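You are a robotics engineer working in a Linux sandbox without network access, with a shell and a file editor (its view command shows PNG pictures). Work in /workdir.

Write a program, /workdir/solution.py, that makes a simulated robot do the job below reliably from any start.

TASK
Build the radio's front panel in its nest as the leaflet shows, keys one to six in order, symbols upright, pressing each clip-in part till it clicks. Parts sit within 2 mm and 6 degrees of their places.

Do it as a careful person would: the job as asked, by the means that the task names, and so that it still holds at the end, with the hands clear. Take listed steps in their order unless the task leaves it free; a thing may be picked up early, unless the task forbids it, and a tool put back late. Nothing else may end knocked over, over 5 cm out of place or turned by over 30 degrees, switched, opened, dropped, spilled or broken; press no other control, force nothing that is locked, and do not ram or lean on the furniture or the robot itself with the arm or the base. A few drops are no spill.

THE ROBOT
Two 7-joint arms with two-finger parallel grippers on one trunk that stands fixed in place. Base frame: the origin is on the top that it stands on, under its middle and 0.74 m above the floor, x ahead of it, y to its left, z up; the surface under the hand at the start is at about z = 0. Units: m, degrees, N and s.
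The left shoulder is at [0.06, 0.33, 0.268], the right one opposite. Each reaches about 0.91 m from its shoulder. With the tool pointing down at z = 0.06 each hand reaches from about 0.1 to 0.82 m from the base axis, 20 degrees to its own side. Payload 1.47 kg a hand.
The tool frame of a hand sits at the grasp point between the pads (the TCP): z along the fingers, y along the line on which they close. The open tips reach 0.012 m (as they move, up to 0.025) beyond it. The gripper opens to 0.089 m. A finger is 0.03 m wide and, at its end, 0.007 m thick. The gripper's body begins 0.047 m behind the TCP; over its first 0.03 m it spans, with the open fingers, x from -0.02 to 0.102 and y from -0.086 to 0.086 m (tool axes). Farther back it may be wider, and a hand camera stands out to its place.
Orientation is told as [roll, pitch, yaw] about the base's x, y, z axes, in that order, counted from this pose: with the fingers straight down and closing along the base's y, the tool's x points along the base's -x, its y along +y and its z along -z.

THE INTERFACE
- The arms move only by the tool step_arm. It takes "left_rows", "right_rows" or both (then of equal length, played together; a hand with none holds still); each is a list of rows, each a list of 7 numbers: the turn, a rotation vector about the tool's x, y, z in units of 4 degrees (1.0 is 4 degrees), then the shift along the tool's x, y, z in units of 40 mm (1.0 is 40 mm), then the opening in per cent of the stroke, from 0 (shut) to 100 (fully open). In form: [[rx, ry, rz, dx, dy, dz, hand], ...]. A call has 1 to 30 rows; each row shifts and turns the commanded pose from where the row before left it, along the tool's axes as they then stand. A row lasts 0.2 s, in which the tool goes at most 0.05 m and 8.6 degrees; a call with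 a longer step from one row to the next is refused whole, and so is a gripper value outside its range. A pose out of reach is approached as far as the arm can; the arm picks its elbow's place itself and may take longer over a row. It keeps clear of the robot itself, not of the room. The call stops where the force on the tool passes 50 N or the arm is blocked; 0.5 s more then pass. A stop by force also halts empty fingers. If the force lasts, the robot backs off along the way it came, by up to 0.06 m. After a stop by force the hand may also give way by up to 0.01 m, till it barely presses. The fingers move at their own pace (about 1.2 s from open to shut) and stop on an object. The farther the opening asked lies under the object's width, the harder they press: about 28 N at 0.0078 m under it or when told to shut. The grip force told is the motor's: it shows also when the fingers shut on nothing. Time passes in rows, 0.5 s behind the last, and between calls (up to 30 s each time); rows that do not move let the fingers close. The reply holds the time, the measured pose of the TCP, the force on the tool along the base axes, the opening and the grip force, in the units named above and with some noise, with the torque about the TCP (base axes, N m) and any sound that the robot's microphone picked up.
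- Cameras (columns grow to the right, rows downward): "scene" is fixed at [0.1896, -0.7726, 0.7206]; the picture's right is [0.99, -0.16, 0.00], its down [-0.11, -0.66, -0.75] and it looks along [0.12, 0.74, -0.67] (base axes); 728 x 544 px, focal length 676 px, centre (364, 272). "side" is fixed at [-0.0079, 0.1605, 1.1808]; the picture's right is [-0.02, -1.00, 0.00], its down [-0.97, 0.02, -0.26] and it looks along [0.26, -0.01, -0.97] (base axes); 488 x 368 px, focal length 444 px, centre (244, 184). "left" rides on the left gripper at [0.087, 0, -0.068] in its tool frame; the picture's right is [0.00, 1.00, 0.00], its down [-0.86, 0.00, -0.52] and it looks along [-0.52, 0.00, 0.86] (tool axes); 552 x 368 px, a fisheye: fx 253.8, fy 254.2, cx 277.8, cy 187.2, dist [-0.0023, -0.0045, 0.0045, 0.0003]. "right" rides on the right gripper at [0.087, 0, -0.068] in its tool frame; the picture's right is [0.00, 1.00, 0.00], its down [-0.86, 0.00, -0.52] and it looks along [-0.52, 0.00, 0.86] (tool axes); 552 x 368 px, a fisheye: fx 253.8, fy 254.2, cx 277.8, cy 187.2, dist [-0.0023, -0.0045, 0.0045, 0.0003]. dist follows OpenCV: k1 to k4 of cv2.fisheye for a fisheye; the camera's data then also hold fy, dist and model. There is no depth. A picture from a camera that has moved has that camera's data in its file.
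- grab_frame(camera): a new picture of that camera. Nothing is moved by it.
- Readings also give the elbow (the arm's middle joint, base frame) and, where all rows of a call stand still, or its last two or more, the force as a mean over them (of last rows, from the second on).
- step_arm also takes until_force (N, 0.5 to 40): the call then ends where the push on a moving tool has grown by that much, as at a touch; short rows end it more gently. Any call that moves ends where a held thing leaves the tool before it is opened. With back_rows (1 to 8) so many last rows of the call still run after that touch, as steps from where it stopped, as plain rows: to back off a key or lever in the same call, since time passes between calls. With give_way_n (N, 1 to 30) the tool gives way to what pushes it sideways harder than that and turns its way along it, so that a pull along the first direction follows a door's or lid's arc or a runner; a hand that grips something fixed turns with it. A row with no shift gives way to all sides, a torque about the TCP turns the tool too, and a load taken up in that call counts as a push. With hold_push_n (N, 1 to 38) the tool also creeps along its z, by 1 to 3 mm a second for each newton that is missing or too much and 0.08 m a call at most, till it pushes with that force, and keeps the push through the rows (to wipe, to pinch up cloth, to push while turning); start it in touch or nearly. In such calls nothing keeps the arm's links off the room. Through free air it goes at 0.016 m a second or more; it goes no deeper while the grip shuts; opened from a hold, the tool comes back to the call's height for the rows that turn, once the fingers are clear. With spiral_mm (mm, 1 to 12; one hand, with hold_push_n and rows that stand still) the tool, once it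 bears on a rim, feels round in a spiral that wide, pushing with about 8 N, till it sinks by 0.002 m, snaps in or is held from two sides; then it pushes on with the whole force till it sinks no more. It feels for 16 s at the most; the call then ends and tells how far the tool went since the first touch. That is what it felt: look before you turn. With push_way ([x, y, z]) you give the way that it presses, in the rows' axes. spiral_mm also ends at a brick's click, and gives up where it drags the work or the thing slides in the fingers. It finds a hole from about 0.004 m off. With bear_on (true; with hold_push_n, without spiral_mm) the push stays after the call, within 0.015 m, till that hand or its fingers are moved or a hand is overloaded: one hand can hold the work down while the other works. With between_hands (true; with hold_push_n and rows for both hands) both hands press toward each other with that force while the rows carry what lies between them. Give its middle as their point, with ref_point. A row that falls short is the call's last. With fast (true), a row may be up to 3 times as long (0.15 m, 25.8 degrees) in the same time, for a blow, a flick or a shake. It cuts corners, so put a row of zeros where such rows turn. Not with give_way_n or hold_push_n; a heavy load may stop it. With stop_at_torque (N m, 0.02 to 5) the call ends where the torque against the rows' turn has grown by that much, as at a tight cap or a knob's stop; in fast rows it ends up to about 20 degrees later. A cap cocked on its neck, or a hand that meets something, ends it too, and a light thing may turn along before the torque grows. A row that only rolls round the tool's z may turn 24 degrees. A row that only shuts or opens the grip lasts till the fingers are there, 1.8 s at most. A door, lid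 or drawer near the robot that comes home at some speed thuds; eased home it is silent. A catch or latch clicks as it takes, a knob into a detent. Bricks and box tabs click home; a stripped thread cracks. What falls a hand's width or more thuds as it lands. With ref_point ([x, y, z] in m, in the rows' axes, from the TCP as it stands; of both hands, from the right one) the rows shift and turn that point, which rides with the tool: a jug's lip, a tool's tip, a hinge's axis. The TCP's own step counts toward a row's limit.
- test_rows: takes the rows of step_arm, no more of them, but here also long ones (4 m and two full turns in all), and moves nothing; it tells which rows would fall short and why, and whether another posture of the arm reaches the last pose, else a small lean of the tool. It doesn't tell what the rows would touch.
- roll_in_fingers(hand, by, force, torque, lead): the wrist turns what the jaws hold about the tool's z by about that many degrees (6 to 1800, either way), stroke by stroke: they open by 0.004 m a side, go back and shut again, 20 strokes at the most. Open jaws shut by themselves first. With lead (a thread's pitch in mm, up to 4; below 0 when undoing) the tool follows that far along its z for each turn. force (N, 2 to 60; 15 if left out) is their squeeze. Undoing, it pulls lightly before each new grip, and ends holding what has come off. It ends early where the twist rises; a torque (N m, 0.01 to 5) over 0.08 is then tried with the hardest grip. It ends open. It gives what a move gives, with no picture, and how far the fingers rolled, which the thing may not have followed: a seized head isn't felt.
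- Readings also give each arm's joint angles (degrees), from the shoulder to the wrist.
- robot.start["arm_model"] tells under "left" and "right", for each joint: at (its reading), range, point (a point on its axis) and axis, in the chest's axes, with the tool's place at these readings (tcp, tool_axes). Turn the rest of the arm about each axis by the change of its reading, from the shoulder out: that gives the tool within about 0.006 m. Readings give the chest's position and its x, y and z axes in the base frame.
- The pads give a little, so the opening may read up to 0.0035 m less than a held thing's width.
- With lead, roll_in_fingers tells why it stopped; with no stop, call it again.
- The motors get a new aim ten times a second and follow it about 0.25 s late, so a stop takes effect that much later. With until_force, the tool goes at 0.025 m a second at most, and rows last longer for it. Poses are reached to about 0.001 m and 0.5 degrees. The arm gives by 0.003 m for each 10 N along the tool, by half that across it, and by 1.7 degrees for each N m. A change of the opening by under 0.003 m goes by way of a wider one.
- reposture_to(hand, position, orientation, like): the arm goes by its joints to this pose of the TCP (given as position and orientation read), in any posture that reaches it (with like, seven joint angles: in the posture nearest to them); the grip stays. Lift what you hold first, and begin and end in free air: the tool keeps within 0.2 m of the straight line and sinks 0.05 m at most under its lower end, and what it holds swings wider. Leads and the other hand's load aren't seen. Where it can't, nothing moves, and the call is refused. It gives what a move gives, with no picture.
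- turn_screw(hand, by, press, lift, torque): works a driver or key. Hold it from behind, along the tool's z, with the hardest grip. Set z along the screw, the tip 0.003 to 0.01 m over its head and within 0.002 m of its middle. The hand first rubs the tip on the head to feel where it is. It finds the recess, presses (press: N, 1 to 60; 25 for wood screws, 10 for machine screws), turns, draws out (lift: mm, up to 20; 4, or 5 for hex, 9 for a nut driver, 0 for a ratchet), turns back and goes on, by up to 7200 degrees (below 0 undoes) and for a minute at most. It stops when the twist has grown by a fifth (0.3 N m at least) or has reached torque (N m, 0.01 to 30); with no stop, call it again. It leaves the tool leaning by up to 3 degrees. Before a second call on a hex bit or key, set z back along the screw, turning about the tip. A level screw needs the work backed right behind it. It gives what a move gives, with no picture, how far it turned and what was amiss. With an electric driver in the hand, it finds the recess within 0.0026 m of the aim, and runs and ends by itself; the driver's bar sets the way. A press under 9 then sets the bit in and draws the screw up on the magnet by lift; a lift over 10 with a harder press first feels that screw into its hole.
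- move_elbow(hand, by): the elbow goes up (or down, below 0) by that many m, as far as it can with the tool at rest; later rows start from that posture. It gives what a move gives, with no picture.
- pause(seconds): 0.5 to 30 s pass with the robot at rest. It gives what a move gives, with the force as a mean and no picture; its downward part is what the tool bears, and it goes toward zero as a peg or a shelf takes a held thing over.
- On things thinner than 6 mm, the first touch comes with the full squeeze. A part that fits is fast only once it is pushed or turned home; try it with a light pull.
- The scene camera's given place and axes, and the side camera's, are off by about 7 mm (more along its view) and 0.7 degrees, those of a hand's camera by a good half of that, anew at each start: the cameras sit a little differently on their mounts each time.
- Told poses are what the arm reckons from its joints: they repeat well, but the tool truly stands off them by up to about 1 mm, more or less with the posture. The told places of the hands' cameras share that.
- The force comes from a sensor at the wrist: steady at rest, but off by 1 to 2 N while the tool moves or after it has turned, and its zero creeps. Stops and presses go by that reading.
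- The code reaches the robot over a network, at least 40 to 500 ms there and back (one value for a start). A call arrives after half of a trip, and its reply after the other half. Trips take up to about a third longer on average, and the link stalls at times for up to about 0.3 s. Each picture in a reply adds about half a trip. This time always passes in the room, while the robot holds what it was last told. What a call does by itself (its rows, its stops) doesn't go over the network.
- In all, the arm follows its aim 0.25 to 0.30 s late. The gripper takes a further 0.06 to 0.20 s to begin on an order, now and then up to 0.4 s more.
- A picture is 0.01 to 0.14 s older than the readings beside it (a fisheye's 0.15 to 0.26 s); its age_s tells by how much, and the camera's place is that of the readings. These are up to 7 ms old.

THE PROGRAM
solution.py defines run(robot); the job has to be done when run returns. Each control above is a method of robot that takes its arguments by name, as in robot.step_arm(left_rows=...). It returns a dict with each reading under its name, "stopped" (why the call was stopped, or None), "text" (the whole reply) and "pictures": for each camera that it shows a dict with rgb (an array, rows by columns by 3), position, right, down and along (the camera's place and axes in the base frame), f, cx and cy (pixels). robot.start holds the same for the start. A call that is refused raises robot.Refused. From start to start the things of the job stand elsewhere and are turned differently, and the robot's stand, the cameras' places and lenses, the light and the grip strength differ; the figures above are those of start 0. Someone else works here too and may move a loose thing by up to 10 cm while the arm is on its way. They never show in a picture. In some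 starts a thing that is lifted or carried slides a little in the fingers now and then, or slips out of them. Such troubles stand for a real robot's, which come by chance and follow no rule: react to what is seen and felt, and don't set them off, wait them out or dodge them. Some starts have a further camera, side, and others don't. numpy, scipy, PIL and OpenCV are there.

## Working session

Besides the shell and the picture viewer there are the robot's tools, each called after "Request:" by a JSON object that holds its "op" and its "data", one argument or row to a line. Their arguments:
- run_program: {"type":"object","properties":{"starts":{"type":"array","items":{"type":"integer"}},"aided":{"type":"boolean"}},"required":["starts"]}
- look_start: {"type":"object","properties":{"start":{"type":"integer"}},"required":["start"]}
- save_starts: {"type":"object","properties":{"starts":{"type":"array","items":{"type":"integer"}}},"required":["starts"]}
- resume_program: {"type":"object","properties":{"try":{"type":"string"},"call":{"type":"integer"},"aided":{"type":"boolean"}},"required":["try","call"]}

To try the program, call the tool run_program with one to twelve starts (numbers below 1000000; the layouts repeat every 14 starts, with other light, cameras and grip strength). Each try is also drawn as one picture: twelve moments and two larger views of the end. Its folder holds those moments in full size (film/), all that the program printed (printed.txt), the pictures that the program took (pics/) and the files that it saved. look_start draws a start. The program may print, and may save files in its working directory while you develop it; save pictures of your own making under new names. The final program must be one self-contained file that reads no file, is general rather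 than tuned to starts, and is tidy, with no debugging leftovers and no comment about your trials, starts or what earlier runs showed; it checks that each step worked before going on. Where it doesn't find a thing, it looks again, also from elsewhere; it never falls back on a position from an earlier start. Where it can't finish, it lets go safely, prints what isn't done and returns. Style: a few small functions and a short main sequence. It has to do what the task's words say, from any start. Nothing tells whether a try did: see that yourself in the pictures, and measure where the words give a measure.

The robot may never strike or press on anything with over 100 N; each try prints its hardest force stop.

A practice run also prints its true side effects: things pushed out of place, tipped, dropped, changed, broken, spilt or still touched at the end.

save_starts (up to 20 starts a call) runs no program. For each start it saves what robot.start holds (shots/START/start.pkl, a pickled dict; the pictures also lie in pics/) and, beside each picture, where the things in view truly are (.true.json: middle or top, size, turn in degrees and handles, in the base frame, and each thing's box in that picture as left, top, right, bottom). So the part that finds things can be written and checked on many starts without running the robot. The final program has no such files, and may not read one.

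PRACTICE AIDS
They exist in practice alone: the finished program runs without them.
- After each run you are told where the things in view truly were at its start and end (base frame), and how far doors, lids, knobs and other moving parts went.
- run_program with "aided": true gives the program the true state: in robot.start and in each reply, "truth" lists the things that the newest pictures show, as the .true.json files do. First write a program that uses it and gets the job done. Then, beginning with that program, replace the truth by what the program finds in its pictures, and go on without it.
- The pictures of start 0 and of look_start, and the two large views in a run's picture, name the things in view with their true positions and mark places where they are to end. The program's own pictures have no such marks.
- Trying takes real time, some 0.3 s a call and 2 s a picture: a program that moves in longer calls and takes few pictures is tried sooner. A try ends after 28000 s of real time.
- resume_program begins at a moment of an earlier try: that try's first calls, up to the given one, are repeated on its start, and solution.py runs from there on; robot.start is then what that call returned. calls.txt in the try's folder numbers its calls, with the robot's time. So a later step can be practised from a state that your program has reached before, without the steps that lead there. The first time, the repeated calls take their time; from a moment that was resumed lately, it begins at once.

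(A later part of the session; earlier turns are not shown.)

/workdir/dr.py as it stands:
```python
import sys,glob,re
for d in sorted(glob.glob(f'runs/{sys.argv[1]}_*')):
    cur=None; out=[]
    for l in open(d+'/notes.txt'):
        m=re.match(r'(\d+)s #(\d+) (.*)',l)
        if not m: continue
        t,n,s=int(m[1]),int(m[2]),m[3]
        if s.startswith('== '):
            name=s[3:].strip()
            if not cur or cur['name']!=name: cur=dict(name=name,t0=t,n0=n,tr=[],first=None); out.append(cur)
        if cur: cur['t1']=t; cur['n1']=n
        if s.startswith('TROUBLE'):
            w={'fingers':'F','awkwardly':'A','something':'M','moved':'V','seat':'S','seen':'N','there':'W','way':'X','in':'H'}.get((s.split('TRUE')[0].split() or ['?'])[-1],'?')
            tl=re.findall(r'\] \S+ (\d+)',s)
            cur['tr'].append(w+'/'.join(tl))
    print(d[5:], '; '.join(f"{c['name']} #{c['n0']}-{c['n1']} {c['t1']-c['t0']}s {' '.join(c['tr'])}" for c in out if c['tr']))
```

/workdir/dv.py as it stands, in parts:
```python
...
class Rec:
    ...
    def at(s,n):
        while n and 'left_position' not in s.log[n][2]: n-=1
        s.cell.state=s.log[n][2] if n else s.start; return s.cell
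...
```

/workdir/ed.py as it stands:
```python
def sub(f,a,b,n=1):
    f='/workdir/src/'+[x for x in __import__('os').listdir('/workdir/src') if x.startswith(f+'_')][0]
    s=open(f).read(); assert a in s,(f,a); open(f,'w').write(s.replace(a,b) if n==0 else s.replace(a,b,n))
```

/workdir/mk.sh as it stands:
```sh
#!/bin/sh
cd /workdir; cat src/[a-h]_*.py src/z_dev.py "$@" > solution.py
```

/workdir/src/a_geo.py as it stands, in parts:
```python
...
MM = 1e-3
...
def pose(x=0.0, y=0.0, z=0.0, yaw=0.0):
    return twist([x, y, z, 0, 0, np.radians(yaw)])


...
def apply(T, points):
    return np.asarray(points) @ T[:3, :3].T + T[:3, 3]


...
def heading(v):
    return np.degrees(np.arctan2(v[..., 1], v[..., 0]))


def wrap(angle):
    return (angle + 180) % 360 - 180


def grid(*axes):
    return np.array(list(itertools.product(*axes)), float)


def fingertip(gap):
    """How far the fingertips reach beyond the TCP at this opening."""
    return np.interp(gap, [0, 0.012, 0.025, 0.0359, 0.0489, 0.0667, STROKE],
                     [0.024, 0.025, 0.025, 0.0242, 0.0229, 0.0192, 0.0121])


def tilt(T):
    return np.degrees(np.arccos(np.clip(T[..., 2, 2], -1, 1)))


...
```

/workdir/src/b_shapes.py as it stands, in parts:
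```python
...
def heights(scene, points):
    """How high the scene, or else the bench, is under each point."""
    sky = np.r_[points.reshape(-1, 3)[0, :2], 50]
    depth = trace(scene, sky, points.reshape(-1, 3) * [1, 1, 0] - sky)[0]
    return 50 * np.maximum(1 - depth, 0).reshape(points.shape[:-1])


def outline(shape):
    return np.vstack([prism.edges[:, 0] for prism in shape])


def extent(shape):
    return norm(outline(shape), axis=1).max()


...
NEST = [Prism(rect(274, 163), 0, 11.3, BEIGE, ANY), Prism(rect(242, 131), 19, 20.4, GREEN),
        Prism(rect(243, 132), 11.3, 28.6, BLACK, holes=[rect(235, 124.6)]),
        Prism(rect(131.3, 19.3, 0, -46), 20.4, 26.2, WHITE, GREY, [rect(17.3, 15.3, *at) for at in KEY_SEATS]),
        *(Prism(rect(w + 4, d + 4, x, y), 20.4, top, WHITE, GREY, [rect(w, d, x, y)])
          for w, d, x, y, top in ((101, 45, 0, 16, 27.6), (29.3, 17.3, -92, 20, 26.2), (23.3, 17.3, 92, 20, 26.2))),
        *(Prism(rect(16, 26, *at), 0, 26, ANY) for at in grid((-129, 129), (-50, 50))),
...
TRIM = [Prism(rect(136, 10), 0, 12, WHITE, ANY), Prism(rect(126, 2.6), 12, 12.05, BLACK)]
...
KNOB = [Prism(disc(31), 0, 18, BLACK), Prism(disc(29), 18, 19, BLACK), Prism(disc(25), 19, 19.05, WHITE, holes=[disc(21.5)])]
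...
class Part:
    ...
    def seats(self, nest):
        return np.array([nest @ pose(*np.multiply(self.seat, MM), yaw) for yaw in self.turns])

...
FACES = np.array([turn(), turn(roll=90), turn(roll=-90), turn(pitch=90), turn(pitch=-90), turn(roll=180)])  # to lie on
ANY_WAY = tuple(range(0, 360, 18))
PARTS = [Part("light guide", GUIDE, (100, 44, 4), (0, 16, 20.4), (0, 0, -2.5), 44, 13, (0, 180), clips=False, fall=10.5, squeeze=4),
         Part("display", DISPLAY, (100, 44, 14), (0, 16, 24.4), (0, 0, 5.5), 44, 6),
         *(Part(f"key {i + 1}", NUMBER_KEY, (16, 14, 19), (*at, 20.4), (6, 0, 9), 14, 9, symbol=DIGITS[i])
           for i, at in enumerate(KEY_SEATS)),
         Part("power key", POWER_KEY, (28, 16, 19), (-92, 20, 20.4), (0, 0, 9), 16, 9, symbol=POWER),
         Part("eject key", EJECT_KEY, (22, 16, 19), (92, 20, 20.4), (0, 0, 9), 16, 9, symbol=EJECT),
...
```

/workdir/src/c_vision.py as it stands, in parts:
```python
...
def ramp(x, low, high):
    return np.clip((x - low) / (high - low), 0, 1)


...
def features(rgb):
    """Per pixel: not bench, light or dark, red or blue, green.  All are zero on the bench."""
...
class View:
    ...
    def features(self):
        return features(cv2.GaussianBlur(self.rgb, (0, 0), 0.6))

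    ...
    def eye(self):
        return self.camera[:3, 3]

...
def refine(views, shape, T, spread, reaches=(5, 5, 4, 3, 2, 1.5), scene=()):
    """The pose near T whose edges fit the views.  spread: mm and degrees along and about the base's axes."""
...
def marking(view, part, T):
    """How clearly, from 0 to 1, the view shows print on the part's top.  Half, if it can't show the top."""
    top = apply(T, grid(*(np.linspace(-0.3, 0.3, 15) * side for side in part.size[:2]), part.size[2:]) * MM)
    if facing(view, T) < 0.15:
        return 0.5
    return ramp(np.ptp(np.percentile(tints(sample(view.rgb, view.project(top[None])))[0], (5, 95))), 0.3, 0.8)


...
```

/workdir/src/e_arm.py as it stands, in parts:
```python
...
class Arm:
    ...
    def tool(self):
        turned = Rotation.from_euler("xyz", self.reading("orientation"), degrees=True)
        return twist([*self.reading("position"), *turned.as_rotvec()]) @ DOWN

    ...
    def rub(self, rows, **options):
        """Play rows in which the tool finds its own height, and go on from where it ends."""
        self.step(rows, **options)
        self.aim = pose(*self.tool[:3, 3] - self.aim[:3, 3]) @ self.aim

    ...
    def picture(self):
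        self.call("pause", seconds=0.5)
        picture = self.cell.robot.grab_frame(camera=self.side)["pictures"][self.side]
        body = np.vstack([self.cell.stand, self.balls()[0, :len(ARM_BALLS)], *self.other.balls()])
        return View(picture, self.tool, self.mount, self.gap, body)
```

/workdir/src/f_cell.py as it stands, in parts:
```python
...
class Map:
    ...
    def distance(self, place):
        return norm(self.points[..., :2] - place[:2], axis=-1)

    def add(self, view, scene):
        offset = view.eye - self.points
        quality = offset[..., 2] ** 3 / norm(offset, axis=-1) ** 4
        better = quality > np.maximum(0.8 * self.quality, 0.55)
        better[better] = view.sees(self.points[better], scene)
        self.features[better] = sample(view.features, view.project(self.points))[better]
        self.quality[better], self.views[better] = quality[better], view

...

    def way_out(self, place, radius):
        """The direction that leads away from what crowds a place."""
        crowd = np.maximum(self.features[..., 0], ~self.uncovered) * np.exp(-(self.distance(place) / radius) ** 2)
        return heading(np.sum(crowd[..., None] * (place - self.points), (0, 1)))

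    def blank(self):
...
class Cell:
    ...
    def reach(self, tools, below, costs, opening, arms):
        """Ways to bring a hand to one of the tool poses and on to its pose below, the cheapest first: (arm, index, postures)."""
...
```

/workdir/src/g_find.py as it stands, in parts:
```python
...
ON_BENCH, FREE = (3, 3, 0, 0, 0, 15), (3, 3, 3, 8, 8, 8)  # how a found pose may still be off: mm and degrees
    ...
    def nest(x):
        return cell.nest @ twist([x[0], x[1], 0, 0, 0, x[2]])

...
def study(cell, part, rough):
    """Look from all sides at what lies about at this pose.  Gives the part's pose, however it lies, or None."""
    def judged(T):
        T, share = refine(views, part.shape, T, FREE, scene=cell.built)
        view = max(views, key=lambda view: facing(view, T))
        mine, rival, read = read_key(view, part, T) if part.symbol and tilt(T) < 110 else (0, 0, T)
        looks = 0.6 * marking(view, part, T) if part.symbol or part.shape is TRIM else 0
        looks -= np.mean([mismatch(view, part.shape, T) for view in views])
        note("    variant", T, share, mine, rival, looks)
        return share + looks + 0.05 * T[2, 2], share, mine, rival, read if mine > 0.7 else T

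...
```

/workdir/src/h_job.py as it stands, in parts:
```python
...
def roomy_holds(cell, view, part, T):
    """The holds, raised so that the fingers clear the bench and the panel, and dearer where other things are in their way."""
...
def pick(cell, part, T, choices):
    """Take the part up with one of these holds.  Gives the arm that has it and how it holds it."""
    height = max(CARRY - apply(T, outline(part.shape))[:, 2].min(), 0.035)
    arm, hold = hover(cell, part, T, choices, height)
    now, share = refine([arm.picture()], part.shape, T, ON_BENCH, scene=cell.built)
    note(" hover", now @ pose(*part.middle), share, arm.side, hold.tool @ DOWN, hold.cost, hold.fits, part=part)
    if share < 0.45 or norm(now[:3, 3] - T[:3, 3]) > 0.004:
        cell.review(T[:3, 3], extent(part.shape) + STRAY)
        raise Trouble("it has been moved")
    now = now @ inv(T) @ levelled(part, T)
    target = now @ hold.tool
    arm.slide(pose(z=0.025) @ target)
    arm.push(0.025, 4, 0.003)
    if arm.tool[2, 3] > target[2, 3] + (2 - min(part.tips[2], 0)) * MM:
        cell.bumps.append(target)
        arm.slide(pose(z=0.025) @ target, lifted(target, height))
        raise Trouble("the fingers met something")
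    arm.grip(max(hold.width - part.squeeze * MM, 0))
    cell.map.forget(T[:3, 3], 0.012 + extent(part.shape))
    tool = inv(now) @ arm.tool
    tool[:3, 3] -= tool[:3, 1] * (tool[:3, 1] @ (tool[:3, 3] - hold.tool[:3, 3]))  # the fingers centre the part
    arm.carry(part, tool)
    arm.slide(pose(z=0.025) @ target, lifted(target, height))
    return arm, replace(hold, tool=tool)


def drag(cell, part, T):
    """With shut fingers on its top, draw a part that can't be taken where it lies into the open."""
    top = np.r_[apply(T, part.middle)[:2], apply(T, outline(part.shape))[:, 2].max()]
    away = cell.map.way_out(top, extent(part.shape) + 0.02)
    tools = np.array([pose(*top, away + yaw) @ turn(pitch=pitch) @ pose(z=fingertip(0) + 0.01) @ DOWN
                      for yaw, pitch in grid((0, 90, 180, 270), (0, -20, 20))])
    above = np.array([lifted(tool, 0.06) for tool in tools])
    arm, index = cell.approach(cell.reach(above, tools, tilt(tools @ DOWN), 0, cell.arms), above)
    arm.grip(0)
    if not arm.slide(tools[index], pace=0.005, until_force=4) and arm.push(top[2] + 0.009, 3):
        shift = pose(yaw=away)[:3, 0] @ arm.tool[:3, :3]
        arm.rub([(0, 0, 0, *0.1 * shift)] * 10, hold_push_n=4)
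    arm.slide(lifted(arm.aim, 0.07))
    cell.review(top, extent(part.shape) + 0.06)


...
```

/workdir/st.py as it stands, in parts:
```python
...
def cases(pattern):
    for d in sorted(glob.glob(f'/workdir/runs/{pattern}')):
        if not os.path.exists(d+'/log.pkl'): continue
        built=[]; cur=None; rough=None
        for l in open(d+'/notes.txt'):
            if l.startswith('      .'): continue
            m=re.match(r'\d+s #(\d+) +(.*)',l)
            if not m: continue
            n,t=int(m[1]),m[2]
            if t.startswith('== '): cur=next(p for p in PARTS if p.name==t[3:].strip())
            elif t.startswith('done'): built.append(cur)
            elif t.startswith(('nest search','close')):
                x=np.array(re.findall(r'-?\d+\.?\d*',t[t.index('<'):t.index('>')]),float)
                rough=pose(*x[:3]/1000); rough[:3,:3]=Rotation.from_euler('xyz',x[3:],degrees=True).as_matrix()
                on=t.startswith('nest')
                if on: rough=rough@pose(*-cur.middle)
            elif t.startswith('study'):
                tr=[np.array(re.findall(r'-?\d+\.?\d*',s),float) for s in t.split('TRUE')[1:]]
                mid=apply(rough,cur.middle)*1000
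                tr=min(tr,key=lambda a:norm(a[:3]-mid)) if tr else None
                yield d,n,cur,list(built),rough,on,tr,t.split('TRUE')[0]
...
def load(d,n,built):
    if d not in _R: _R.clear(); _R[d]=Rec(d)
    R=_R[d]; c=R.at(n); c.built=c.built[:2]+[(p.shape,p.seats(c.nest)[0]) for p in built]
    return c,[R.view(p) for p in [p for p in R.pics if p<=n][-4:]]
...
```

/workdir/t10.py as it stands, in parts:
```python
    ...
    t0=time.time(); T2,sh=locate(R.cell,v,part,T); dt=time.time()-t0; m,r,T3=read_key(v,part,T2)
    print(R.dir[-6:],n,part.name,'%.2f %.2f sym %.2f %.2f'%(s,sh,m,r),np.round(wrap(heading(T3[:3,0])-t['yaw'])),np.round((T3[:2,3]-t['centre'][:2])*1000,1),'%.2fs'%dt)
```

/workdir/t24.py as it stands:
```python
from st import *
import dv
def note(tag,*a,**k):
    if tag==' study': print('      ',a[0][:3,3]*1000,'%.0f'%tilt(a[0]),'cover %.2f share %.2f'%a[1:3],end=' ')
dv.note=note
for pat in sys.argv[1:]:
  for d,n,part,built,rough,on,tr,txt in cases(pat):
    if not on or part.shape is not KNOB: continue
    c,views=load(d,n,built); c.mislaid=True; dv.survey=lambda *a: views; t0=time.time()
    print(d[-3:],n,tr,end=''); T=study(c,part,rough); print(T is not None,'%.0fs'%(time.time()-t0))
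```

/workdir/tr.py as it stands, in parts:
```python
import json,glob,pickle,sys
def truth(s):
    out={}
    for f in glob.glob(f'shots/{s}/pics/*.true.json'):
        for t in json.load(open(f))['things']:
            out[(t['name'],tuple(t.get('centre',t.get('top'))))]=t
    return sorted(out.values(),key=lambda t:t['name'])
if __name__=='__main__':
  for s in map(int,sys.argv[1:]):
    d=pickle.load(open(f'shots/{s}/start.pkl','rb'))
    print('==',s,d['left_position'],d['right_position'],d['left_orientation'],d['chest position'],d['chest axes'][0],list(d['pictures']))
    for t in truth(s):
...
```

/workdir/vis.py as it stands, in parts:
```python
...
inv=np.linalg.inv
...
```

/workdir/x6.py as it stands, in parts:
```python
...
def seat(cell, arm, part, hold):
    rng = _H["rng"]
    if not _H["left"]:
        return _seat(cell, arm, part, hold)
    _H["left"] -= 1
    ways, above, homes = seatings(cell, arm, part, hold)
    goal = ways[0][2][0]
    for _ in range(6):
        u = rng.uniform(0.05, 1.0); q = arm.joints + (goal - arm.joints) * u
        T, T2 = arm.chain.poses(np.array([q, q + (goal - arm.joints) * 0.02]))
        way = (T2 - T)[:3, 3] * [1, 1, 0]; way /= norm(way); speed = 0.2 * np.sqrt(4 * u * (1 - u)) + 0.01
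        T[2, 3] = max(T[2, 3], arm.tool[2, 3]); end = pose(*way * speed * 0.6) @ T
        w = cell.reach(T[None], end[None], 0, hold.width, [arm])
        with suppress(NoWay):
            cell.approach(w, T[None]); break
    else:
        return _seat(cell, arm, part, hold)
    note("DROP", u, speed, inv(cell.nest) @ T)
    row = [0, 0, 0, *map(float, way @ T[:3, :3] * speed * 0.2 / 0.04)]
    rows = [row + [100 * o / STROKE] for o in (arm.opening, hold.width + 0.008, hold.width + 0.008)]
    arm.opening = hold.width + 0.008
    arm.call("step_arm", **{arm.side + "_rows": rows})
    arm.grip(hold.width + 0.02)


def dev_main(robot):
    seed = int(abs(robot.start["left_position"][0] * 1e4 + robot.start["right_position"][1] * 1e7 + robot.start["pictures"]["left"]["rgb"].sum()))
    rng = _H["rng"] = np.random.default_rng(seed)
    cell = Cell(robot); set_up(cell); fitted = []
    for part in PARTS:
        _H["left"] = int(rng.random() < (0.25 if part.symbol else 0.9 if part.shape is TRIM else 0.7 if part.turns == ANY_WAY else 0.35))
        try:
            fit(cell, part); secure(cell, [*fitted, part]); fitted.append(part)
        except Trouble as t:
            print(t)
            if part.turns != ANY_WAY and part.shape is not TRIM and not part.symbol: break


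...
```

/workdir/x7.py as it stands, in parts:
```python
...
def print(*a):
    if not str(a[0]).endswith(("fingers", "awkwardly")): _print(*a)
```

```bash
cd /workdir && python3 - <<'E'
from ed import sub
sub('g','if part.symbol or part.shape is TRIM else 0','if part.symbol or part.shape in (TRIM, KNOB) else 0')
E
sed -i 's/if not on or part.shape is not KNOB: continue/if part.shape is not KNOB or (d[-3:],n) in (("245",859),("245",929),("245",941),("245",1051),("249",1200),("249",1212)): continue/; s/c.mislaid=True/c.mislaid=on/' t24.py
(python3 t24.py '028*' '030_start240' > /tmp/o1 & python3 t24.py 030_start245 030_start249 030_start246 030_start242 > /tmp/o2; wait; cat /tmp/o1 /tmp/o2 | cut -c1-120)
```

```text
215 1201 [ 512. -277.   10.  121.    0.]       [ 511.9  -277.63    9.76] 2 cover 0.86 share 0.76 True 9s
216 1100 [ 233. -286.   10.  106.    0.]       [ 285.78 -235.93   57.47] 94 cover 0.25 share 0.34 False 18s
216 1116 [ 233. -286.   10.  106.    0.]       [ 232.78 -286.43    9.24] 2 cover 0.82 share 0.69 True 8s
220 650 [104.  15.  10. 176.   0.]       [104.11  14.65   8.3 ] 179 cover 0.68 share 0.70 True 8s
220 750 [329.  64.  44.   0.   0.]       [329.48  64.37  43.68] 2 cover 0.25 share 0.74 True 21s
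220 822 [329.  64.  44.   0.   0.]       [329.51  64.4   43.69] 2 cover 0.26 share 0.73 True 23s
222 966 [ 303.  168.   48. -108.    0.]       [303.31 168.25  48.2 ] 2 cover 0.85 share 0.64 True 20s
240 747 [282. 253.  49.  -3.  23.]       [277.66 251.77  48.18] 42 cover 0.34 share 0.50 True 19s
240 784 [282. 253.  49.  -3.  23.]       [281.32 252.63  48.83] 25 cover 0.32 share 0.69 True 20s
240 819 [282. 253.  49.  -3.  23.]       [281.45 252.71  48.84] 25 cover 0.36 share 0.73 True 20s
245 615 [276. 167.  52. 106.  47.]       [276.01 166.67  52.24] 51 cover 0.41 share 0.68 True 22s
245 630 [ 321. -288.   10.   62.    0.]       [ 320.38 -287.92    9.61] 2 cover 0.83 share 0.73 True 9s
245 705 [276. 167.  52. 106.  47.]       [275.85 166.62  52.02] 52 cover 0.38 share 0.62 True 23s
245 776 [276. 167.  52. 106.  47.]       [285.55 165.83  47.84] 100 cover 0.38 share 0.24 False 23s
245 1017 [276. 167.  52. 106.  47.]       [276.6  167.15  48.03] 29 cover 0.37 share 0.50 True 23s
249 1119 [237. 150.  43. 108. 150.]       [231.1  149.92  38.26] 69 cover 0.64 share 0.30 False 19s
249 1153 [237. 150.  43. 108. 150.]       [230.33 149.83  38.3 ] 91 cover 0.63 share 0.28 False 20s
249 1165 [237. 150.  43. 108. 150.]       [248.82 150.95  52.27] 89 cover 0.41 share 0.35 False 20s
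249 1228 [146.  37.  10. -94.   0.]       [146.22  36.61   9.8 ] 2 cover 0.89 share 0.75 True 8s
246 1155 [ 235. -132.   48.    1.   21.]       [ 229.9  -131.56   54.34] 76 cover 0.31 share 0.46 True 15s
246 1170 [ 401. -451.   10.  173.    0.]       [ 401.23 -451.09    9.83] 2 cover 0.85 share 0.72 True 7s
246 1232 [ 239. -130.   48.    1.   17.]       [ 239.56 -129.98   48.  ] 16 cover 0.23 share 0.61 True 20s
242 719 [217. -25.  15. 118.  85.]       [217.76 -25.32  15.42] 86 cover 0.82 share 0.75 True 7s
242 750 [133. 149.  10.  82.   0.]       [133.91 148.92   9.62] 3 cover 0.86 share 0.65 True 6s
```

```bash
cd /workdir && python3 - <<'E'
from ed import sub
sub('g','looks = 0.6 * marking(','looks = share * marking(')
E
cat > t25.py <<'E'
from st import *
import dv
last={}
def note(tag,*a,**k):
    if tag==' study': last['a']=a
dv.note=note
k=int(sys.argv[1]); i=0; tot=[0,0,0]
for pat in ('028*','030*'):
  for d,n,part,built,rough,on,tr,txt in cases(pat):
    if tr is None or not (part.symbol or part.shape in (TRIM,KNOB)) or tr[4]<10 or norm(tr[:3]-apply(rough,part.middle)*1000)>12: continue
    if d.endswith('245') and n>720: continue
    i+=1
    if i%2!=k: continue
    c,views=load(d,n,built); c.mislaid=on; dv.survey=lambda *a: views
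    T=study(c,part,rough); a=last['a']
    x=np.array(re.findall(r'-?\d+\.?\d*',txt[txt.index('<'):txt.index('>')]),float); old=np.degrees(np.arccos(np.cos(np.radians(x[3]))*np.cos(np.radians(x[4]))))
    g0,g1=abs(old-tr[4])<15,abs(tilt(a[0])-tr[4])<15; tot=np.add(tot,(1,g0,g1))
    if not g1 or T is None: print(d[-3:],n,part.name,on,tr[4],'old %.0f new %.0f'%(old,tilt(a[0])),'%.2f %.2f'%a[1:3],T is not None,flush=True)
print(tot)
E
(timeout 560 python3 t25.py 0 > /tmp/o1 & timeout 560 python3 t25.py 1 > /tmp/o2; wait; cat /tmp/o1 /tmp/o2 | cut -c1-120)
```

```text
240 390 slot trim True 45.0 old 24 new 60 0.68 0.92 True
240 462 slot trim False 90.0 old 178 new 178 0.68 0.85 True
[27 21 25]
240 356 slot trim True 45.0 old 62 new 124 0.64 0.92 True
240 747 left knob True 23.0 old 93 new 57 0.34 0.48 True
249 1119 left knob True 150.0 old 94 new 175 0.64 0.55 True
[28 21 25]
```

```bash
cd /workdir && python3 - <<'E'
from ed import sub
sub('h','    now, share = refine([arm.picture()], part.shape, T, ON_BENCH, scene=cell.built)\n',
'    now, share = (T, 1) if cell.mislaid else refine([arm.picture()], part.shape, T, ON_BENCH, scene=cell.built)\n')
E
cat > t26.py <<'E'
from dv import *
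from types import SimpleNamespace as NS
rng=np.random.default_rng(0)
view=NS(features=np.zeros((9,9,4),np.float32),project=lambda p:p[...,:2]*0,sees=lambda p,s:np.zeros(p.shape[:-1]))
def bite(part,h):
    P=apply(inv(h.tool),grid(*(np.linspace(-s/2,s/2,15) for s in part.size))*MM+part.middle)
    ins=(abs(P[:,0])<0.015)&(P[:,2]<fingertip(h.width))
    return ins.mean()*np.prod(part.size)/(h.width/MM)
res=[]
while len(res)<60:
    k=rng.integers(2,10); part=PARTS[k]
    cell=NS(scene=[],built=[(NEST,np.eye(4))]+[(p.shape,p.seats(np.eye(4))[0]) for p in PARTS[:k]])
    T=pose(*rng.uniform((-.115,-.06),(.115,.06)),0,rng.uniform(0,360))@FACES[rng.choice([0,0,1,2,3,5])]
    T[2,3]=0.0204-apply(T,outline(part.shape))[:,2].min()
    if heights(cell.built,apply(T,outline(part.shape))).max()>0.0205: continue
    out=[]
    for skew in (0,-25,25):
        m=apply(T,part.middle); U=pose(*m,skew)@pose(*-m)@T
        h=min(roomy_holds(cell,view,part,U),key=lambda h:h.cost); out.append((h.cost+abs(skew)/3,bite(part,h)))
    res.append((out[0][1],min(out)[1],out[0][0]))
    if out[0][1]<50: print(part.name,m*1000,int(tilt(T)),np.round(out).tolist())
res=np.array(res); print((res[:,:2]<40).mean(0),(res[:,:2]<20).mean(0),np.median(res,0))
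E
time python3 t26.py
```

```text
key 6 [99.9 47.4 27.4] 90 [[2.0, 33.0], [11.0, 5.0], [1.0, 15.0]]
power key [  5.8  -20.45  34.4 ] 90 [[52.0, 38.0], [48.0, 147.0], [22.0, 297.0]]
key 3 [105.33  41.59  28.4 ] 90 [[2.0, 16.0], [1.0, 32.0], [9.0, 64.0]]
key 5 [-97.66  -4.54  27.4 ] 90 [[2.0, 5.0], [11.0, 5.0], [11.0, 5.0]]
key 2 [-60.24  48.59  27.4 ] 90 [[5.0, 38.0], [-20.0, 58.0], [12.0, 99.0]]
key 4 [-102.78   50.96   27.4 ] 90 [[2.0, 5.0], [1.0, 15.0], [1.0, 15.0]]
key 4 [-102.07   -6.05   28.4 ] 90 [[2.0, 16.0], [11.0, 16.0], [10.0, 66.0]]
key 4 [65.03 14.58 28.4 ] 90 [[15.0, 30.0], [1.0, 34.0], [7.0, 139.0]]
key 6 [-46.   -23.38  27.4 ] 90 [[50.0, 0.0], [13.0, 104.0], [41.0, 4.0]]
key 2 [ 65.28 -13.92  29.9 ] 0 [[16.0, 47.0], [35.0, 34.0], [28.0, 142.0]]
[0.15 0.1 ] [0.08 0.07] [121.6  136.55   2.63]
real	0m16.554s
user	0m16.149s
sys	0m0.588s
```

```bash
cd /workdir && python3 - <<'E'
from ed import sub
sub('h','''def roomy_holds(cell''','''def bite(part, hold):
    """The area, in square mm, over which each pad lies on the part."""
    spots = apply(inv(hold.tool), grid(*(np.linspace(-0.47, 0.47, 15) * side * MM for side in part.size)) + part.middle)
    return np.mean((abs(spots[:, 0]) < 0.015) & (spots[:, 2] < fingertip(hold.width))) * np.prod(part.size) * MM / hold.width


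def roomy_holds(cell''')
sub('h','''    extras = 25 * ramp(clutter, 0.03, 0.15) + 40 * clutter + 5000 * rises
    return [replace(hold, tool=inv(level) @ pose(z=rise) @ level @ hold.tool, cost=hold.cost + extra)
            for hold, rise, extra in zip(choices, rises, extras)]
''','''    choices = [replace(hold, tool=inv(level) @ pose(z=rise) @ level @ hold.tool) for hold, rise in zip(choices, rises)]
    bites = np.array([bite(part, hold) for hold in choices])
    extras = 25 * ramp(clutter, 0.03, 0.15) + 40 * clutter + 5000 * rises * (1 + 2 * ramp(bites, 90, 20))
    return [replace(hold, cost=hold.cost + extra) for hold, extra in zip(choices, extras)]
''')
E
time python3 t26.py
```

```text
key 6 [-46.   -23.38  27.4 ] 90 [[161.0, 3.0], [13.0, 104.0], [149.0, 4.0]]
key 2 [ 65.28 -13.92  29.9 ] 0 [[16.0, 47.0], [44.0, 83.0], [28.0, 142.0]]
[0.02 0.  ] [0.02 0.  ] [130.04 139.38   7.63]
real	0m27.831s
user	0m27.464s
sys	0m0.548s
```

```bash
cd /workdir && python3 - <<'E'
from ed import sub
sub('f','''    def way_out(self, place, radius):
        """The direction that leads away from what crowds a place."""
        crowd = np.maximum(self.features[..., 0], ~self.uncovered) * np.exp(-(self.distance(place) / radius) ** 2)
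        return heading(np.sum(crowd[..., None] * (place - self.points), (0, 1)))
''','''    def way_out(self, place, radius, scene):
        """The direction that leads away from loose things around a place, and from what rises over it in the scene."""
        weights = np.exp(-(self.distance(place) / radius) ** 2)
        near = weights > 0.02
        crowd = np.maximum(self.features[near, 0], heights(scene, self.points[near]) > place[2] + 0.003)
        return heading((crowd * weights[near]) @ (place - self.points[near]))
''')
sub('h','''    top = np.r_[apply(T, part.middle)[:2], apply(T, outline(part.shape))[:, 2].max()]
    away = cell.map.way_out(top, extent(part.shape) + 0.02)
''','''    levels, radius = apply(T, outline(part.shape))[:, 2], extent(part.shape) + 0.02
    foot, top = (np.r_[apply(T, part.middle)[:2], z] for z in (levels.min(), levels.max()))
    away = cell.map.way_out(foot, radius, cell.built)
''')
sub('h','''        shift = pose(yaw=away)[:3, 0] @ arm.tool[:3, :3]
        arm.rub([(0, 0, 0, *0.1 * shift)] * 10, hold_push_n=4)
''','''        shift = 0.55 * radius * pose(yaw=away)[:3, 0] @ arm.tool[:3, :3]
        arm.rub([(0, 0, 0, *shift / 0.4)] * 10, hold_push_n=4)
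''')
sub('h','(2 - min(part.tips[2], 0)) * MM','(2 + 3 * cell.mislaid - min(part.tips[2], 0)) * MM')
s=open('x6.py').read()
s=s.replace("for _ in range(6):","for _ in range(60):").replace("        w = cell.reach(T[None]","        if (abs(apply(inv(cell.nest), T[:3, 3] + way * speed * 0.3))[:2] > (0.12, 0.065)).any(): continue\n        w = cell.reach(T[None]")
s=s.replace("(0.25 if part.symbol else 0.9 if part.shape is TRIM else 0.7 if part.turns == ANY_WAY else 0.35)","(0.4 if part.symbol else 0.7 if part.shape in (TRIM, KNOB) else 0.3)")
open('x9.py','w').write(s)
E
python3 mock.py 8 /workdir/x9.py 2>&1 | tail -8
```

```text
dev: robot time 809.0 real 379 cpu 429 MB 458
```

```bash
cd /workdir && ./mk.sh x9.py && cat > t27.py <<'E'
from dv import *
R=Rec('030_start249'); c=R.at(244); c.built+=[(p.shape,p.seats(c.nest)[0]) for p in PARTS[:4]]
for p in ((0.023,-0.023,0.0204),(0.068,0.001,0.0204),(0,-0.1,0),(0.15,0,0)):
    print(p, wrap(c.map.way_out(apply(c.nest,p),0.041,c.built)-heading(c.nest[:3,0])))
E
python3 t27.py
```

```text
(0.023, -0.023, 0.0204) -64.71700006445668
(0.068, 0.001, 0.0204) -14.199929514786447
(0, -0.1, 0) -90.0
(0.15, 0, 0) -0.018053880198351635
```

Request:
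{"op": "run_program", "data": {
  "starts": [252,253,255,258,260,263],
  "aided": true
}}

```text
start 252: the program ran to its end; ended at 1608 s after 811 calls; force stops 0; side effects: none; picture: runs/031_start252/film.png
truly, at the start (base frame, m): white light guide middle [0.39, -0.192, 0.012], turned -108.0 degrees; silver knob ring middle [0.168, 0.331, 0.004], turned -47.0 degrees; silver knob ring middle [0.135, 0.424, 0.004], turned -3.0 degrees; display middle [0.408, 0.137, 0.007], turned 68.0 degrees; number one key middle [0.149, -0.005, 0.01], turned -47.0 degrees; number two key middle [0.434, 0.045, 0.01], turned -74.0 degrees; number three key middle [0.205, -0.154, 0.01], turned -109.0 degrees; number four key middle [0.2, 0.01, 0.01], turned -120.0 degrees; number five key middle [0.291, -0.115, 0.01], turned -72.0 degrees; number six key middle [0.244, -0.078, 0.01], turned -91.0 degrees; red power key middle [0.175, -0.052, 0.01], turned -65.0 degrees; blue eject key middle [0.174, -0.232, 0.01], turned 47.0 degrees; black bezel middle [0.398, 0.531, 0.009], turned 180.0 degrees; silver slot trim middle [0.361, 0.383, 0.006], turned 56.0 degrees; black fascia knob middle [0.156, 0.078, 0.01], turned 6.0 degrees; black fascia knob middle [0.4, -0.369, 0.01], turned -71.0 degrees
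truly, at the end (base frame, m): white light guide middle [0.303, 0.17, 0.022], turned -90.0 degrees; silver knob ring middle [0.255, 0.074, 0.038], turned -82.0 degrees; silver knob ring middle [0.255, 0.266, 0.038], turned -51.0 degrees; display middle [0.303, 0.17, 0.031], turned -90.0 degrees; number one key middle [0.241, 0.225, 0.03], turned -90.0 degrees; number two key middle [0.241, 0.203, 0.03], turned -90.0 degrees; number three key middle [0.241, 0.181, 0.03], turned -90.0 degrees; number four key middle [0.241, 0.159, 0.03], turned -90.0 degrees; number five key middle [0.241, 0.137, 0.03], turned -90.0 degrees; number six key middle [0.241, 0.115, 0.03], turned -90.0 degrees; red power key middle [0.307, 0.262, 0.03], turned -90.0 degrees; blue eject key middle [0.307, 0.078, 0.03], turned -90.0 degrees; black bezel middle [0.287, 0.17, 0.037], turned -90.0 degrees; silver slot trim middle [0.34, 0.17, 0.04], turned 90.0 degrees; black fascia knob middle [0.255, 0.074, 0.048], turned 23.0 degrees; black fascia knob middle [0.255, 0.266, 0.048], turned 2.0 degrees
right knob: it is not to be seen
dev: robot time 1607.8 real 1992 cpu 341 MB 366

start 253: the program ran to its end; ended at 2229 s after 1114 calls; force stops 0; side effects: none; picture: runs/031_start253/film.png
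truly, at the start (base frame, m): white light guide middle [0.616, -0.361, 0.012], turned -58.0 degrees; silver knob ring middle [-0.065, -0.116, 0.004], turned 173.0 degrees; silver knob ring middle [0.085, -0.146, 0.004], turned 110.0 degrees; display middle [0.709, -0.264, 0.007], turned 179.0 degrees; number one key middle [0.389, -0.352, 0.01], turned -96.0 degrees; number two key middle [0.426, -0.12, 0.01], turned -76.0 degrees; number three key middle [0.537, -0.275, 0.01], turned -133.0 degrees; number four key middle [0.353, -0.388, 0.01], turned -72.0 degrees; number five key middle [0.42, -0.291, 0.01], turned 37.0 degrees; number six key middle [0.547, -0.23, 0.01], turned -40.0 degrees; red power key middle [0.347, -0.455, 0.01], turned -30.0 degrees; blue eject key middle [0.511, -0.491, 0.01], turned -45.0 degrees; black bezel middle [0.188, 0.206, 0.009], turned 20.0 degrees; silver slot trim middle [0.171, -0.307, 0.006], turned -54.0 degrees; black fascia knob middle [0.479, -0.537, 0.01], turned 165.0 degrees; black fascia knob middle [0.269, -0.392, 0.01], turned -12.0 degrees
truly, at the end (base frame, m): white light guide middle [0.306, -0.16, 0.022], turned -45.0 degrees; silver knob ring middle [0.204, -0.127, 0.038], turned 144.0 degrees; silver knob ring middle [0.34, -0.262, 0.038], turned 90.0 degrees; display middle [0.306, -0.16, 0.031], turned -45.0 degrees; number one key middle [0.223, -0.165, 0.03], turned -45.0 degrees; number two key middle [0.239, -0.181, 0.03], turned -45.0 degrees; number three key middle [0.255, -0.197, 0.03], turned -45.0 degrees; number four key middle [0.27, -0.212, 0.03], turned -45.0 degrees; number five key middle [0.286, -0.228, 0.03], turned -45.0 degrees; number six key middle [0.301, -0.243, 0.03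], turned -45.0 degrees; red power key middle [0.244, -0.093, 0.03], turned -45.0 degrees; blue eject key middle [0.374, -0.223, 0.03], turned -45.0 degrees; black bezel middle [0.295, -0.172, 0.037], turned -45.0 degrees; silver slot trim middle [0.332, -0.134, 0.04], turned 135.0 degrees; black fascia knob middle [0.204, -0.127, 0.048], turned -142.0 degrees; black fascia knob middle [0.34, -0.262, 0.048], turned -169.0 degrees
right knob: it is not to be seen
dev: robot time 2228.7 real 2747 cpu 520 MB 422

start 255: the program ran to its end; ended at 2726 s after 1433 calls; force stops 0; side effects: none; picture: runs/031_start255/film.png
truly, at the start (base frame, m): white light guide middle [0.371, -0.213, 0.012], turned -91.0 degrees; silver knob ring middle [0.215, 0.478, 0.004], turned 162.0 degrees; silver knob ring middle [0.233, 0.619, 0.004], turned -136.0 degrees; display middle [0.436, 0.058, 0.007], turned -94.0 degrees; number one key middle [0.135, -0.053, 0.01], turned 68.0 degrees; number two key middle [0.329, -0.027, 0.01], turned -99.0 degrees; number three key middle [0.307, -0.153, 0.01], turned 89.0 degrees; number four key middle [0.224, -0.057, 0.01], turned -96.0 degrees; number five key middle [0.144, -0.145, 0.01], turned -84.0 degrees; number six key middle [0.327, -0.095, 0.01], turned -64.0 degrees; red power key middle [0.259, -0.118, 0.01], turned -60.0 degrees; blue eject key middle [0.386, -0.048, 0.01], turned -49.0 degrees; black bezel middle [0.405, 0.502, 0.009], turned -93.0 degrees; silver slot trim middle [0.15, 0.259, 0.006], turned -76.0 degrees; black fascia knob middle [0.374, -0.113, 0.01], turned -27.0 degrees; black fascia knob middle [0.494, -0.121, 0.01], turned 104.0 degrees
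truly, at the end (base frame, m): white light guide middle [0.303, 0.17, 0.022], turned -90.0 degrees; silver knob ring middle [0.255, 0.266, 0.038], turned -98.0 degrees; silver knob ring middle [0.255, 0.074, 0.038], turned 99.0 degrees; display middle [0.303, 0.17, 0.031], turned -90.0 degrees; number one key middle [0.241, 0.225, 0.03], turned -90.0 degrees; number two key middle [0.241, 0.203, 0.03], turned -89.0 degrees; number three key middle [0.241, 0.181, 0.03], turned -90.0 degrees; number four key middle [0.274, -0.207, 0.01], turned 136.0 degrees; number five key middle [0.241, 0.137, 0.03], turned -90.0 degrees; number six key middle [0.241, 0.115, 0.03], turned -91.0 degrees; red power key middle [0.307, 0.262, 0.03], turned -90.0 degrees; blue eject key middle [0.307, 0.078, 0.03], turned -90.0 degrees; black bezel middle [0.287, 0.17, 0.037], turned -90.0 degrees; silver slot trim middle [0.34, 0.17, 0.04], turned -90.0 degrees; black fascia knob middle [0.255, 0.266, 0.048], turned 22.0 degrees; black fascia knob middle [0.255, 0.074, 0.048], turned 148.0 degrees
key 4: it is not to be seen
solution.py:1307: UserWarning: Gimbal lock detected. Setting third angle to zero since it is not possible to uniquely determine all angles.
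  note(" hover", now @ pose(*part.middle), share, arm.side, hold.tool @ DOWN, hold.cost, hold.fits, part=part)
key 4: the fingers met something
key 4: the fingers met something
key 4: it is not to be seen
the key 4 could not be fitted
dev: robot time 2726.1 real 3414 cpu 757 MB 407

start 258: the program ran to its end; ended at 2730 s after 1262 calls; force stops 0; side effects: none; picture: runs/031_start258/film.png
truly, at the start (base frame, m): white light guide middle [0.609, -0.3, 0.007], turned -21.0 degrees; silver knob ring middle [0.44, -0.047, 0.004], turned -89.0 degrees; silver knob ring middle [0.112, -0.234, 0.004], turned 83.0 degrees; display middle [0.331, -0.471, 0.007], turned 33.0 degrees; number one key middle [0.517, -0.262, 0.01], turned -121.0 degrees; number two key middle [0.425, -0.35, 0.01], turned -33.0 degrees; number three key middle [0.478, -0.272, 0.01], turned -30.0 degrees; number four key middle [0.254, -0.339, 0.01], turned 36.0 degrees; number five key middle [0.387, -0.408, 0.01], turned -76.0 degrees; number six key middle [0.539, -0.213, 0.01], turned -10.0 degrees; red power key middle [0.568, -0.443, 0.01], turned -24.0 degrees; blue eject key middle [0.458, -0.472, 0.01], turned -61.0 degrees; black bezel middle [0.155, 0.124, 0.009], turned -66.0 degrees; silver slot trim middle [-0.056, -0.095, 0.006], turned 96.0 degrees; black fascia knob middle [0.233, -0.286, 0.01], turned 106.0 degrees; black fascia knob middle [0.551, -0.53, 0.01], turned -168.0 degrees
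truly, at the end (base frame, m): white light guide middle [0.306, -0.161, 0.022], turned -45.0 degrees; silver knob ring middle [0.204, -0.126, 0.038], turned -59.0 degrees; silver knob ring middle [0.34, -0.262, 0.038], turned 50.0 degrees; display middle [0.306, -0.16, 0.031], turned -45.0 degrees; number one key middle [0.223, -0.165, 0.03], turned -45.0 degrees; number two key middle [0.239, -0.181, 0.03], turned -45.0 degrees; number three key middle [0.255, -0.197, 0.03], turned -45.0 degrees; number four key middle [0.27, -0.212, 0.03], turned -46.0 degrees; number five key middle [0.286, -0.228, 0.03], turned -45.0 degrees; number six key middle [0.301, -0.243, 0.03], turned -45.0 degrees; red power key middle [0.244, -0.093, 0.03], turned -45.0 degrees; blue eject key middle [0.374, -0.223, 0.03], turned -45.0 degrees; black bezel middle [0.295, -0.172, 0.037], turned -45.0 degrees; silver slot trim middle [0.332, -0.134, 0.04], turned 135.0 degrees; black fascia knob middle [0.204, -0.127, 0.048], turned 161.0 degrees; black fascia knob middle [0.322, -0.225, 0.049], turned -84.0 degrees
solution.py:1307: UserWarning: Gimbal lock detected. Setting third angle to zero since it is not possible to uniquely determine all angles.
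  note(" hover", now @ pose(*part.middle), share, arm.side, hold.tool @ DOWN, hold.cost, hold.fits, part=part)
key 2: it is not to be seen
right knob: it is not to be seen
right knob: it is not to be seen
right knob: it is not to be seen
right knob: it is not to be seen
Traceback (most recent call last):
  File "solution.py", line 1621, in run
    globals().get("dev_main", _run)(_Spy(robot))
    ~~~~~~~~~~~~~~~~~~~~~~~~~~~~~~~^^^^^^^^^^^^^
  File "solution.py", line 1665, in dev_main
    fit(cell, part); secure(cell, [*fitted, part]); fitted.append(part)
    ~~~^^^^^^^^^^^^
  File "solution.py", line 1514, in fit
    attempt(cell, part)
    ~~~~~~~^^^^^^^^^^^^
  File "solution.py", line 1673, in attempt
    if _DEV["t"] > 2700: raise RuntimeError("dev time")
                         ^^^^^^^^^^^^^^^^^^^^^^^^^^^^^^
RuntimeError: dev time

dev: robot time 2730.0 real 3412 cpu 755 MB 412

start 260: the program ran to its end; ended at 2712 s after 1291 calls; force stops 0; side effects: none; picture: runs/031_start260/film.png
truly, at the start (base frame, m): white light guide middle [0.637, -0.375, 0.012], turned -57.0 degrees; silver knob ring middle [-0.173, 0.023, 0.004], turned 67.0 degrees; silver knob ring middle [0.026, -0.097, 0.004], turned 27.0 degrees; display middle [0.239, -0.369, 0.007], turned 30.0 degrees; number one key middle [0.327, -0.376, 0.01], turned -15.0 degrees; number two key middle [0.488, -0.231, 0.01], turned -47.0 degrees; number three key middle [0.416, -0.372, 0.01], turned -51.0 degrees; number four key middle [0.442, -0.294, 0.01], turned -7.0 degrees; number five key middle [0.465, -0.261, 0.01], turned -126.0 degrees; number six key middle [0.523, -0.35, 0.01], turned -69.0 degrees; red power key middle [0.602, -0.435, 0.01], turned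 -115.0 degrees; blue eject key middle [0.544, -0.312, 0.01], turned 140.0 degrees; black bezel middle [0.154, 0.129, 0.009], turned -37.0 degrees; silver slot trim middle [0.368, -0.084, 0.006], turned -25.0 degrees; black fascia knob middle [0.343, -0.518, 0.01], turned -27.0 degrees; black fascia knob middle [0.402, -0.451, 0.01], turned 173.0 degrees
truly, at the end (base frame, m): white light guide middle [0.306, -0.16, 0.022], turned -45.0 degrees; silver knob ring middle [0.204, -0.127, 0.038], turned -31.0 degrees; silver knob ring middle [0.34, -0.263, 0.038], turned 120.0 degrees; display middle [0.306, -0.16, 0.031], turned -45.0 degrees; number one key middle [0.223, -0.165, 0.03], turned -45.0 degrees; number two key middle [0.239, -0.181, 0.03], turned -44.0 degrees; number three key middle [0.255, -0.197, 0.03], turned -45.0 degrees; number four key middle [0.27, -0.212, 0.03], turned -45.0 degrees; number five key middle [0.286, -0.228, 0.03], turned -45.0 degrees; number six key middle [0.453, -0.353, 0.01], turned -1.0 degrees; red power key middle [0.244, -0.093, 0.03], turned -45.0 degrees; blue eject key middle [0.374, -0.223, 0.03], turned -45.0 degrees; black bezel middle [0.295, -0.172, 0.037], turned -45.0 degrees; silver slot trim middle [0.332, -0.134, 0.04], turned -45.0 degrees; black fascia knob middle [0.204, -0.127, 0.048], turned 21.0 degrees; black fascia knob middle [0.336, -0.229, 0.049], turned -78.0 degrees
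key 6: it is not to be seen
solution.py:1307: UserWarning: Gimbal lock detected. Setting third angle to zero since it is not possible to uniquely determine all angles.
  note(" hover", now @ pose(*part.middle), share, arm.side, hold.tool @ DOWN, hold.cost, hold.fits, part=part)
the key 6 could not be fitted
right knob: it is not to be seen
right knob: it is not to be seen
Traceback (most recent call last):
  File "solution.py", line 1621, in run
    globals().get("dev_main", _run)(_Spy(robot))
    ~~~~~~~~~~~~~~~~~~~~~~~~~~~~~~~^^^^^^^^^^^^^
  File "solution.py", line 1665, in dev_main
    fit(cell, part); secure(cell, [*fitted, part]); fitted.append(part)
    ~~~^^^^^^^^^^^^
  File "solution.py", line 1514, in fit
    attempt(cell, part)
    ~~~~~~~^^^^^^^^^^^^
  File "solution.py", line 1673, in attempt
    if _DEV["t"] > 2700: raise RuntimeError("dev time")
                         ^^^^^^^^^^^^^^^^^^^^^^^^^^^^^^
RuntimeError: dev time

dev: robot time 2711.1 real 3244 cpu 665 MB 395

start 263: the program ran to its end; ended at 979 s after 518 calls; force stops 0; side effects: none; picture: runs/031_start263/film.png
truly, at the start (base frame, m): white light guide middle [0.388, -0.181, 0.012], turned -91.0 degrees; silver knob ring middle [0.253, 0.423, 0.004], turned -168.0 degrees; silver knob ring middle [0.142, 0.567, 0.004], turned -100.0 degrees; display middle [0.408, -0.045, 0.007], turned 84.0 degrees; number one key middle [0.211, -0.067, 0.01], turned -82.0 degrees; number two key middle [0.436, 0.057, 0.01], turned -126.0 degrees; number three key middle [0.256, -0.08, 0.01], turned -83.0 degrees; number four key middle [0.257, -0.026, 0.01], turned -83.0 degrees; number five key middle [0.216, -0.147, 0.01], turned -91.0 degrees; number six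 key middle [0.346, -0.051, 0.01], turned -71.0 degrees; red power key middle [0.147, -0.138, 0.01], turned -78.0 degrees; blue eject key middle [0.319, -0.163, 0.01], turned -80.0 degrees; black bezel middle [0.533, 0.469, 0.009], turned 55.0 degrees; silver slot trim middle [0.248, 0.571, 0.006], turned 102.0 degrees; black fascia knob middle [0.146, 0.037, 0.01], turned -94.0 degrees; black fascia knob middle [0.158, -0.086, 0.01], turned -113.0 degrees
truly, at the end (base frame, m): white light guide middle [0.303, 0.17, 0.022], turned -90.0 degrees; silver knob ring middle [0.253, 0.423, 0.004], turned -168.0 degrees; silver knob ring middle [0.142, 0.567, 0.004], turned -100.0 degrees; display middle [0.303, 0.17, 0.031], turned -90.0 degrees; number one key middle [0.241, 0.225, 0.03], turned -90.0 degrees; number two key middle [0.241, 0.203, 0.03], turned -90.0 degrees; number three key middle [0.241, 0.181, 0.03], turned -90.0 degrees; number four key middle [0.241, 0.159, 0.03], turned -90.0 degrees; number five key middle [0.241, 0.137, 0.03], turned -90.0 degrees; number six key middle [0.241, 0.115, 0.03], turned -90.0 degrees; red power key middle [0.307, 0.262, 0.03], turned -90.0 degrees; blue eject key middle [0.307, 0.078, 0.03], turned -89.0 degrees; black bezel middle [0.334, 0.162, 0.044], turned -150.0 degrees; silver slot trim middle [0.248, 0.571, 0.006], turned 102.0 degrees; black fascia knob middle [0.146, 0.037, 0.01], turned -94.0 degrees; black fascia knob middle [0.158, -0.086, 0.01], turned -113.0 degrees
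.joints, postures[0], 4)[1:-1], postures])))
    ~~~~~~~~~~~~~~~~~~~^^^^^^^^^^^^^^^^^^^^^^^^^^^^^^^^^^^^^^^^^^^^^^^^^^^^^^^^^^^^^^^^^^^^^^^^^^^^^^^^^^^
  File "solution.py", line 801, in give_way
    return self.travel(q[best], self.chain.poses(q[best])[0])
           ~~~~~~~~~~~^^^^^^^^^^^^^^^^^^^^^^^^^^^^^^^^^^^^^^^
  File "solution.py", line 783, in travel
    stopped = self.call("reposture_to", hand=self.side, position=T[:3, 3].tolist(),
                        orientation=angles.tolist(), like=q.tolist())
  File "solution.py", line 704, in call
    reply = self.cell.state = getattr(self.cell.robot, control)(**arguments)
                              ~~~~~~~~~~~~~~~~~~~~~~~~~~~~~~~~~^^^^^^^^^^^^^
  File "solution.py", line 1592, in f
    raise RuntimeError(f"watchdog: {_res.getrusage(0).ru_maxrss // 1000} MB, {_time.time() - _DEV['t0']:.0f} s")
RuntimeError: watchdog: 586 MB, 1236 s

dev: robot time 978.8 real 1236 cpu 198 MB 586
```

```bash
cd /workdir && python3 dr.py 031
```

```text
031_start252 key 1 #101-287 369s F90 A90 A0 A0 A0; key 3 #310-401 183s F0 A0; left knob #564-628 122s F85/0; right knob #628-811 376s A85/0 A0/0 F17/0 N17/0
031_start253 display #104-165 120s F0; key 1 #166-262 190s F0 A0; key 5 #318-438 226s F180 A90 A0; eject key #476-594 224s F161 A90 A0; slot trim #613-804 392s A0 F90 A90 A0; left knob #846-935 182s F0/0 A0/0; right knob #935-1113 390s F0/85 N0/85 A0/0
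031_start255 key 1 #101-142 80s A0; key 2 #142-342 396s F90 A90 A0 A0; key 4 #361-800 870s F42 N42 M40 M40 N40 F48 F41 F41 F41 F41 F41 F41; key 5 #800-963 307s F0 F0 A0; key 6 #963-1095 255s F90 A90 A0; power key #1095-1151 97s F0; left ring #1205-1312 198s F180/0 F; left knob #1333-1394 122s F0/0
031_start258 key 1 #171-296 241s F90 A90 A0; key 2 #296-489 391s F90 N90 A90 A0; slot trim #617-769 318s F90 A180 A0; left knob #804-857 117s F0/0; right knob #857-1242 906s F0/90 N0/90 N0/90 N0/90 N0/90
031_start260 display #81-183 274s F1; key 1 #183-332 304s F180 A90 A0; key 2 #332-425 186s F90 A0; key 6 #483-804 675s F90 N90 A90 A90 A90 A90 A0 F0 F0 F0 F0 F0; power key #804-890 163s F90 A0; eject key #890-944 108s F0; left knob #1032-1092 121s F0/90; right knob #1092-1285 423s N0/90 N0/90
031_start263 light guide #35-110 144s F0; key 5 #201-294 176s F69 A0; key 6 #295-446 285s F66 A90 A90 A0; bezel #485-518 73s F15
```

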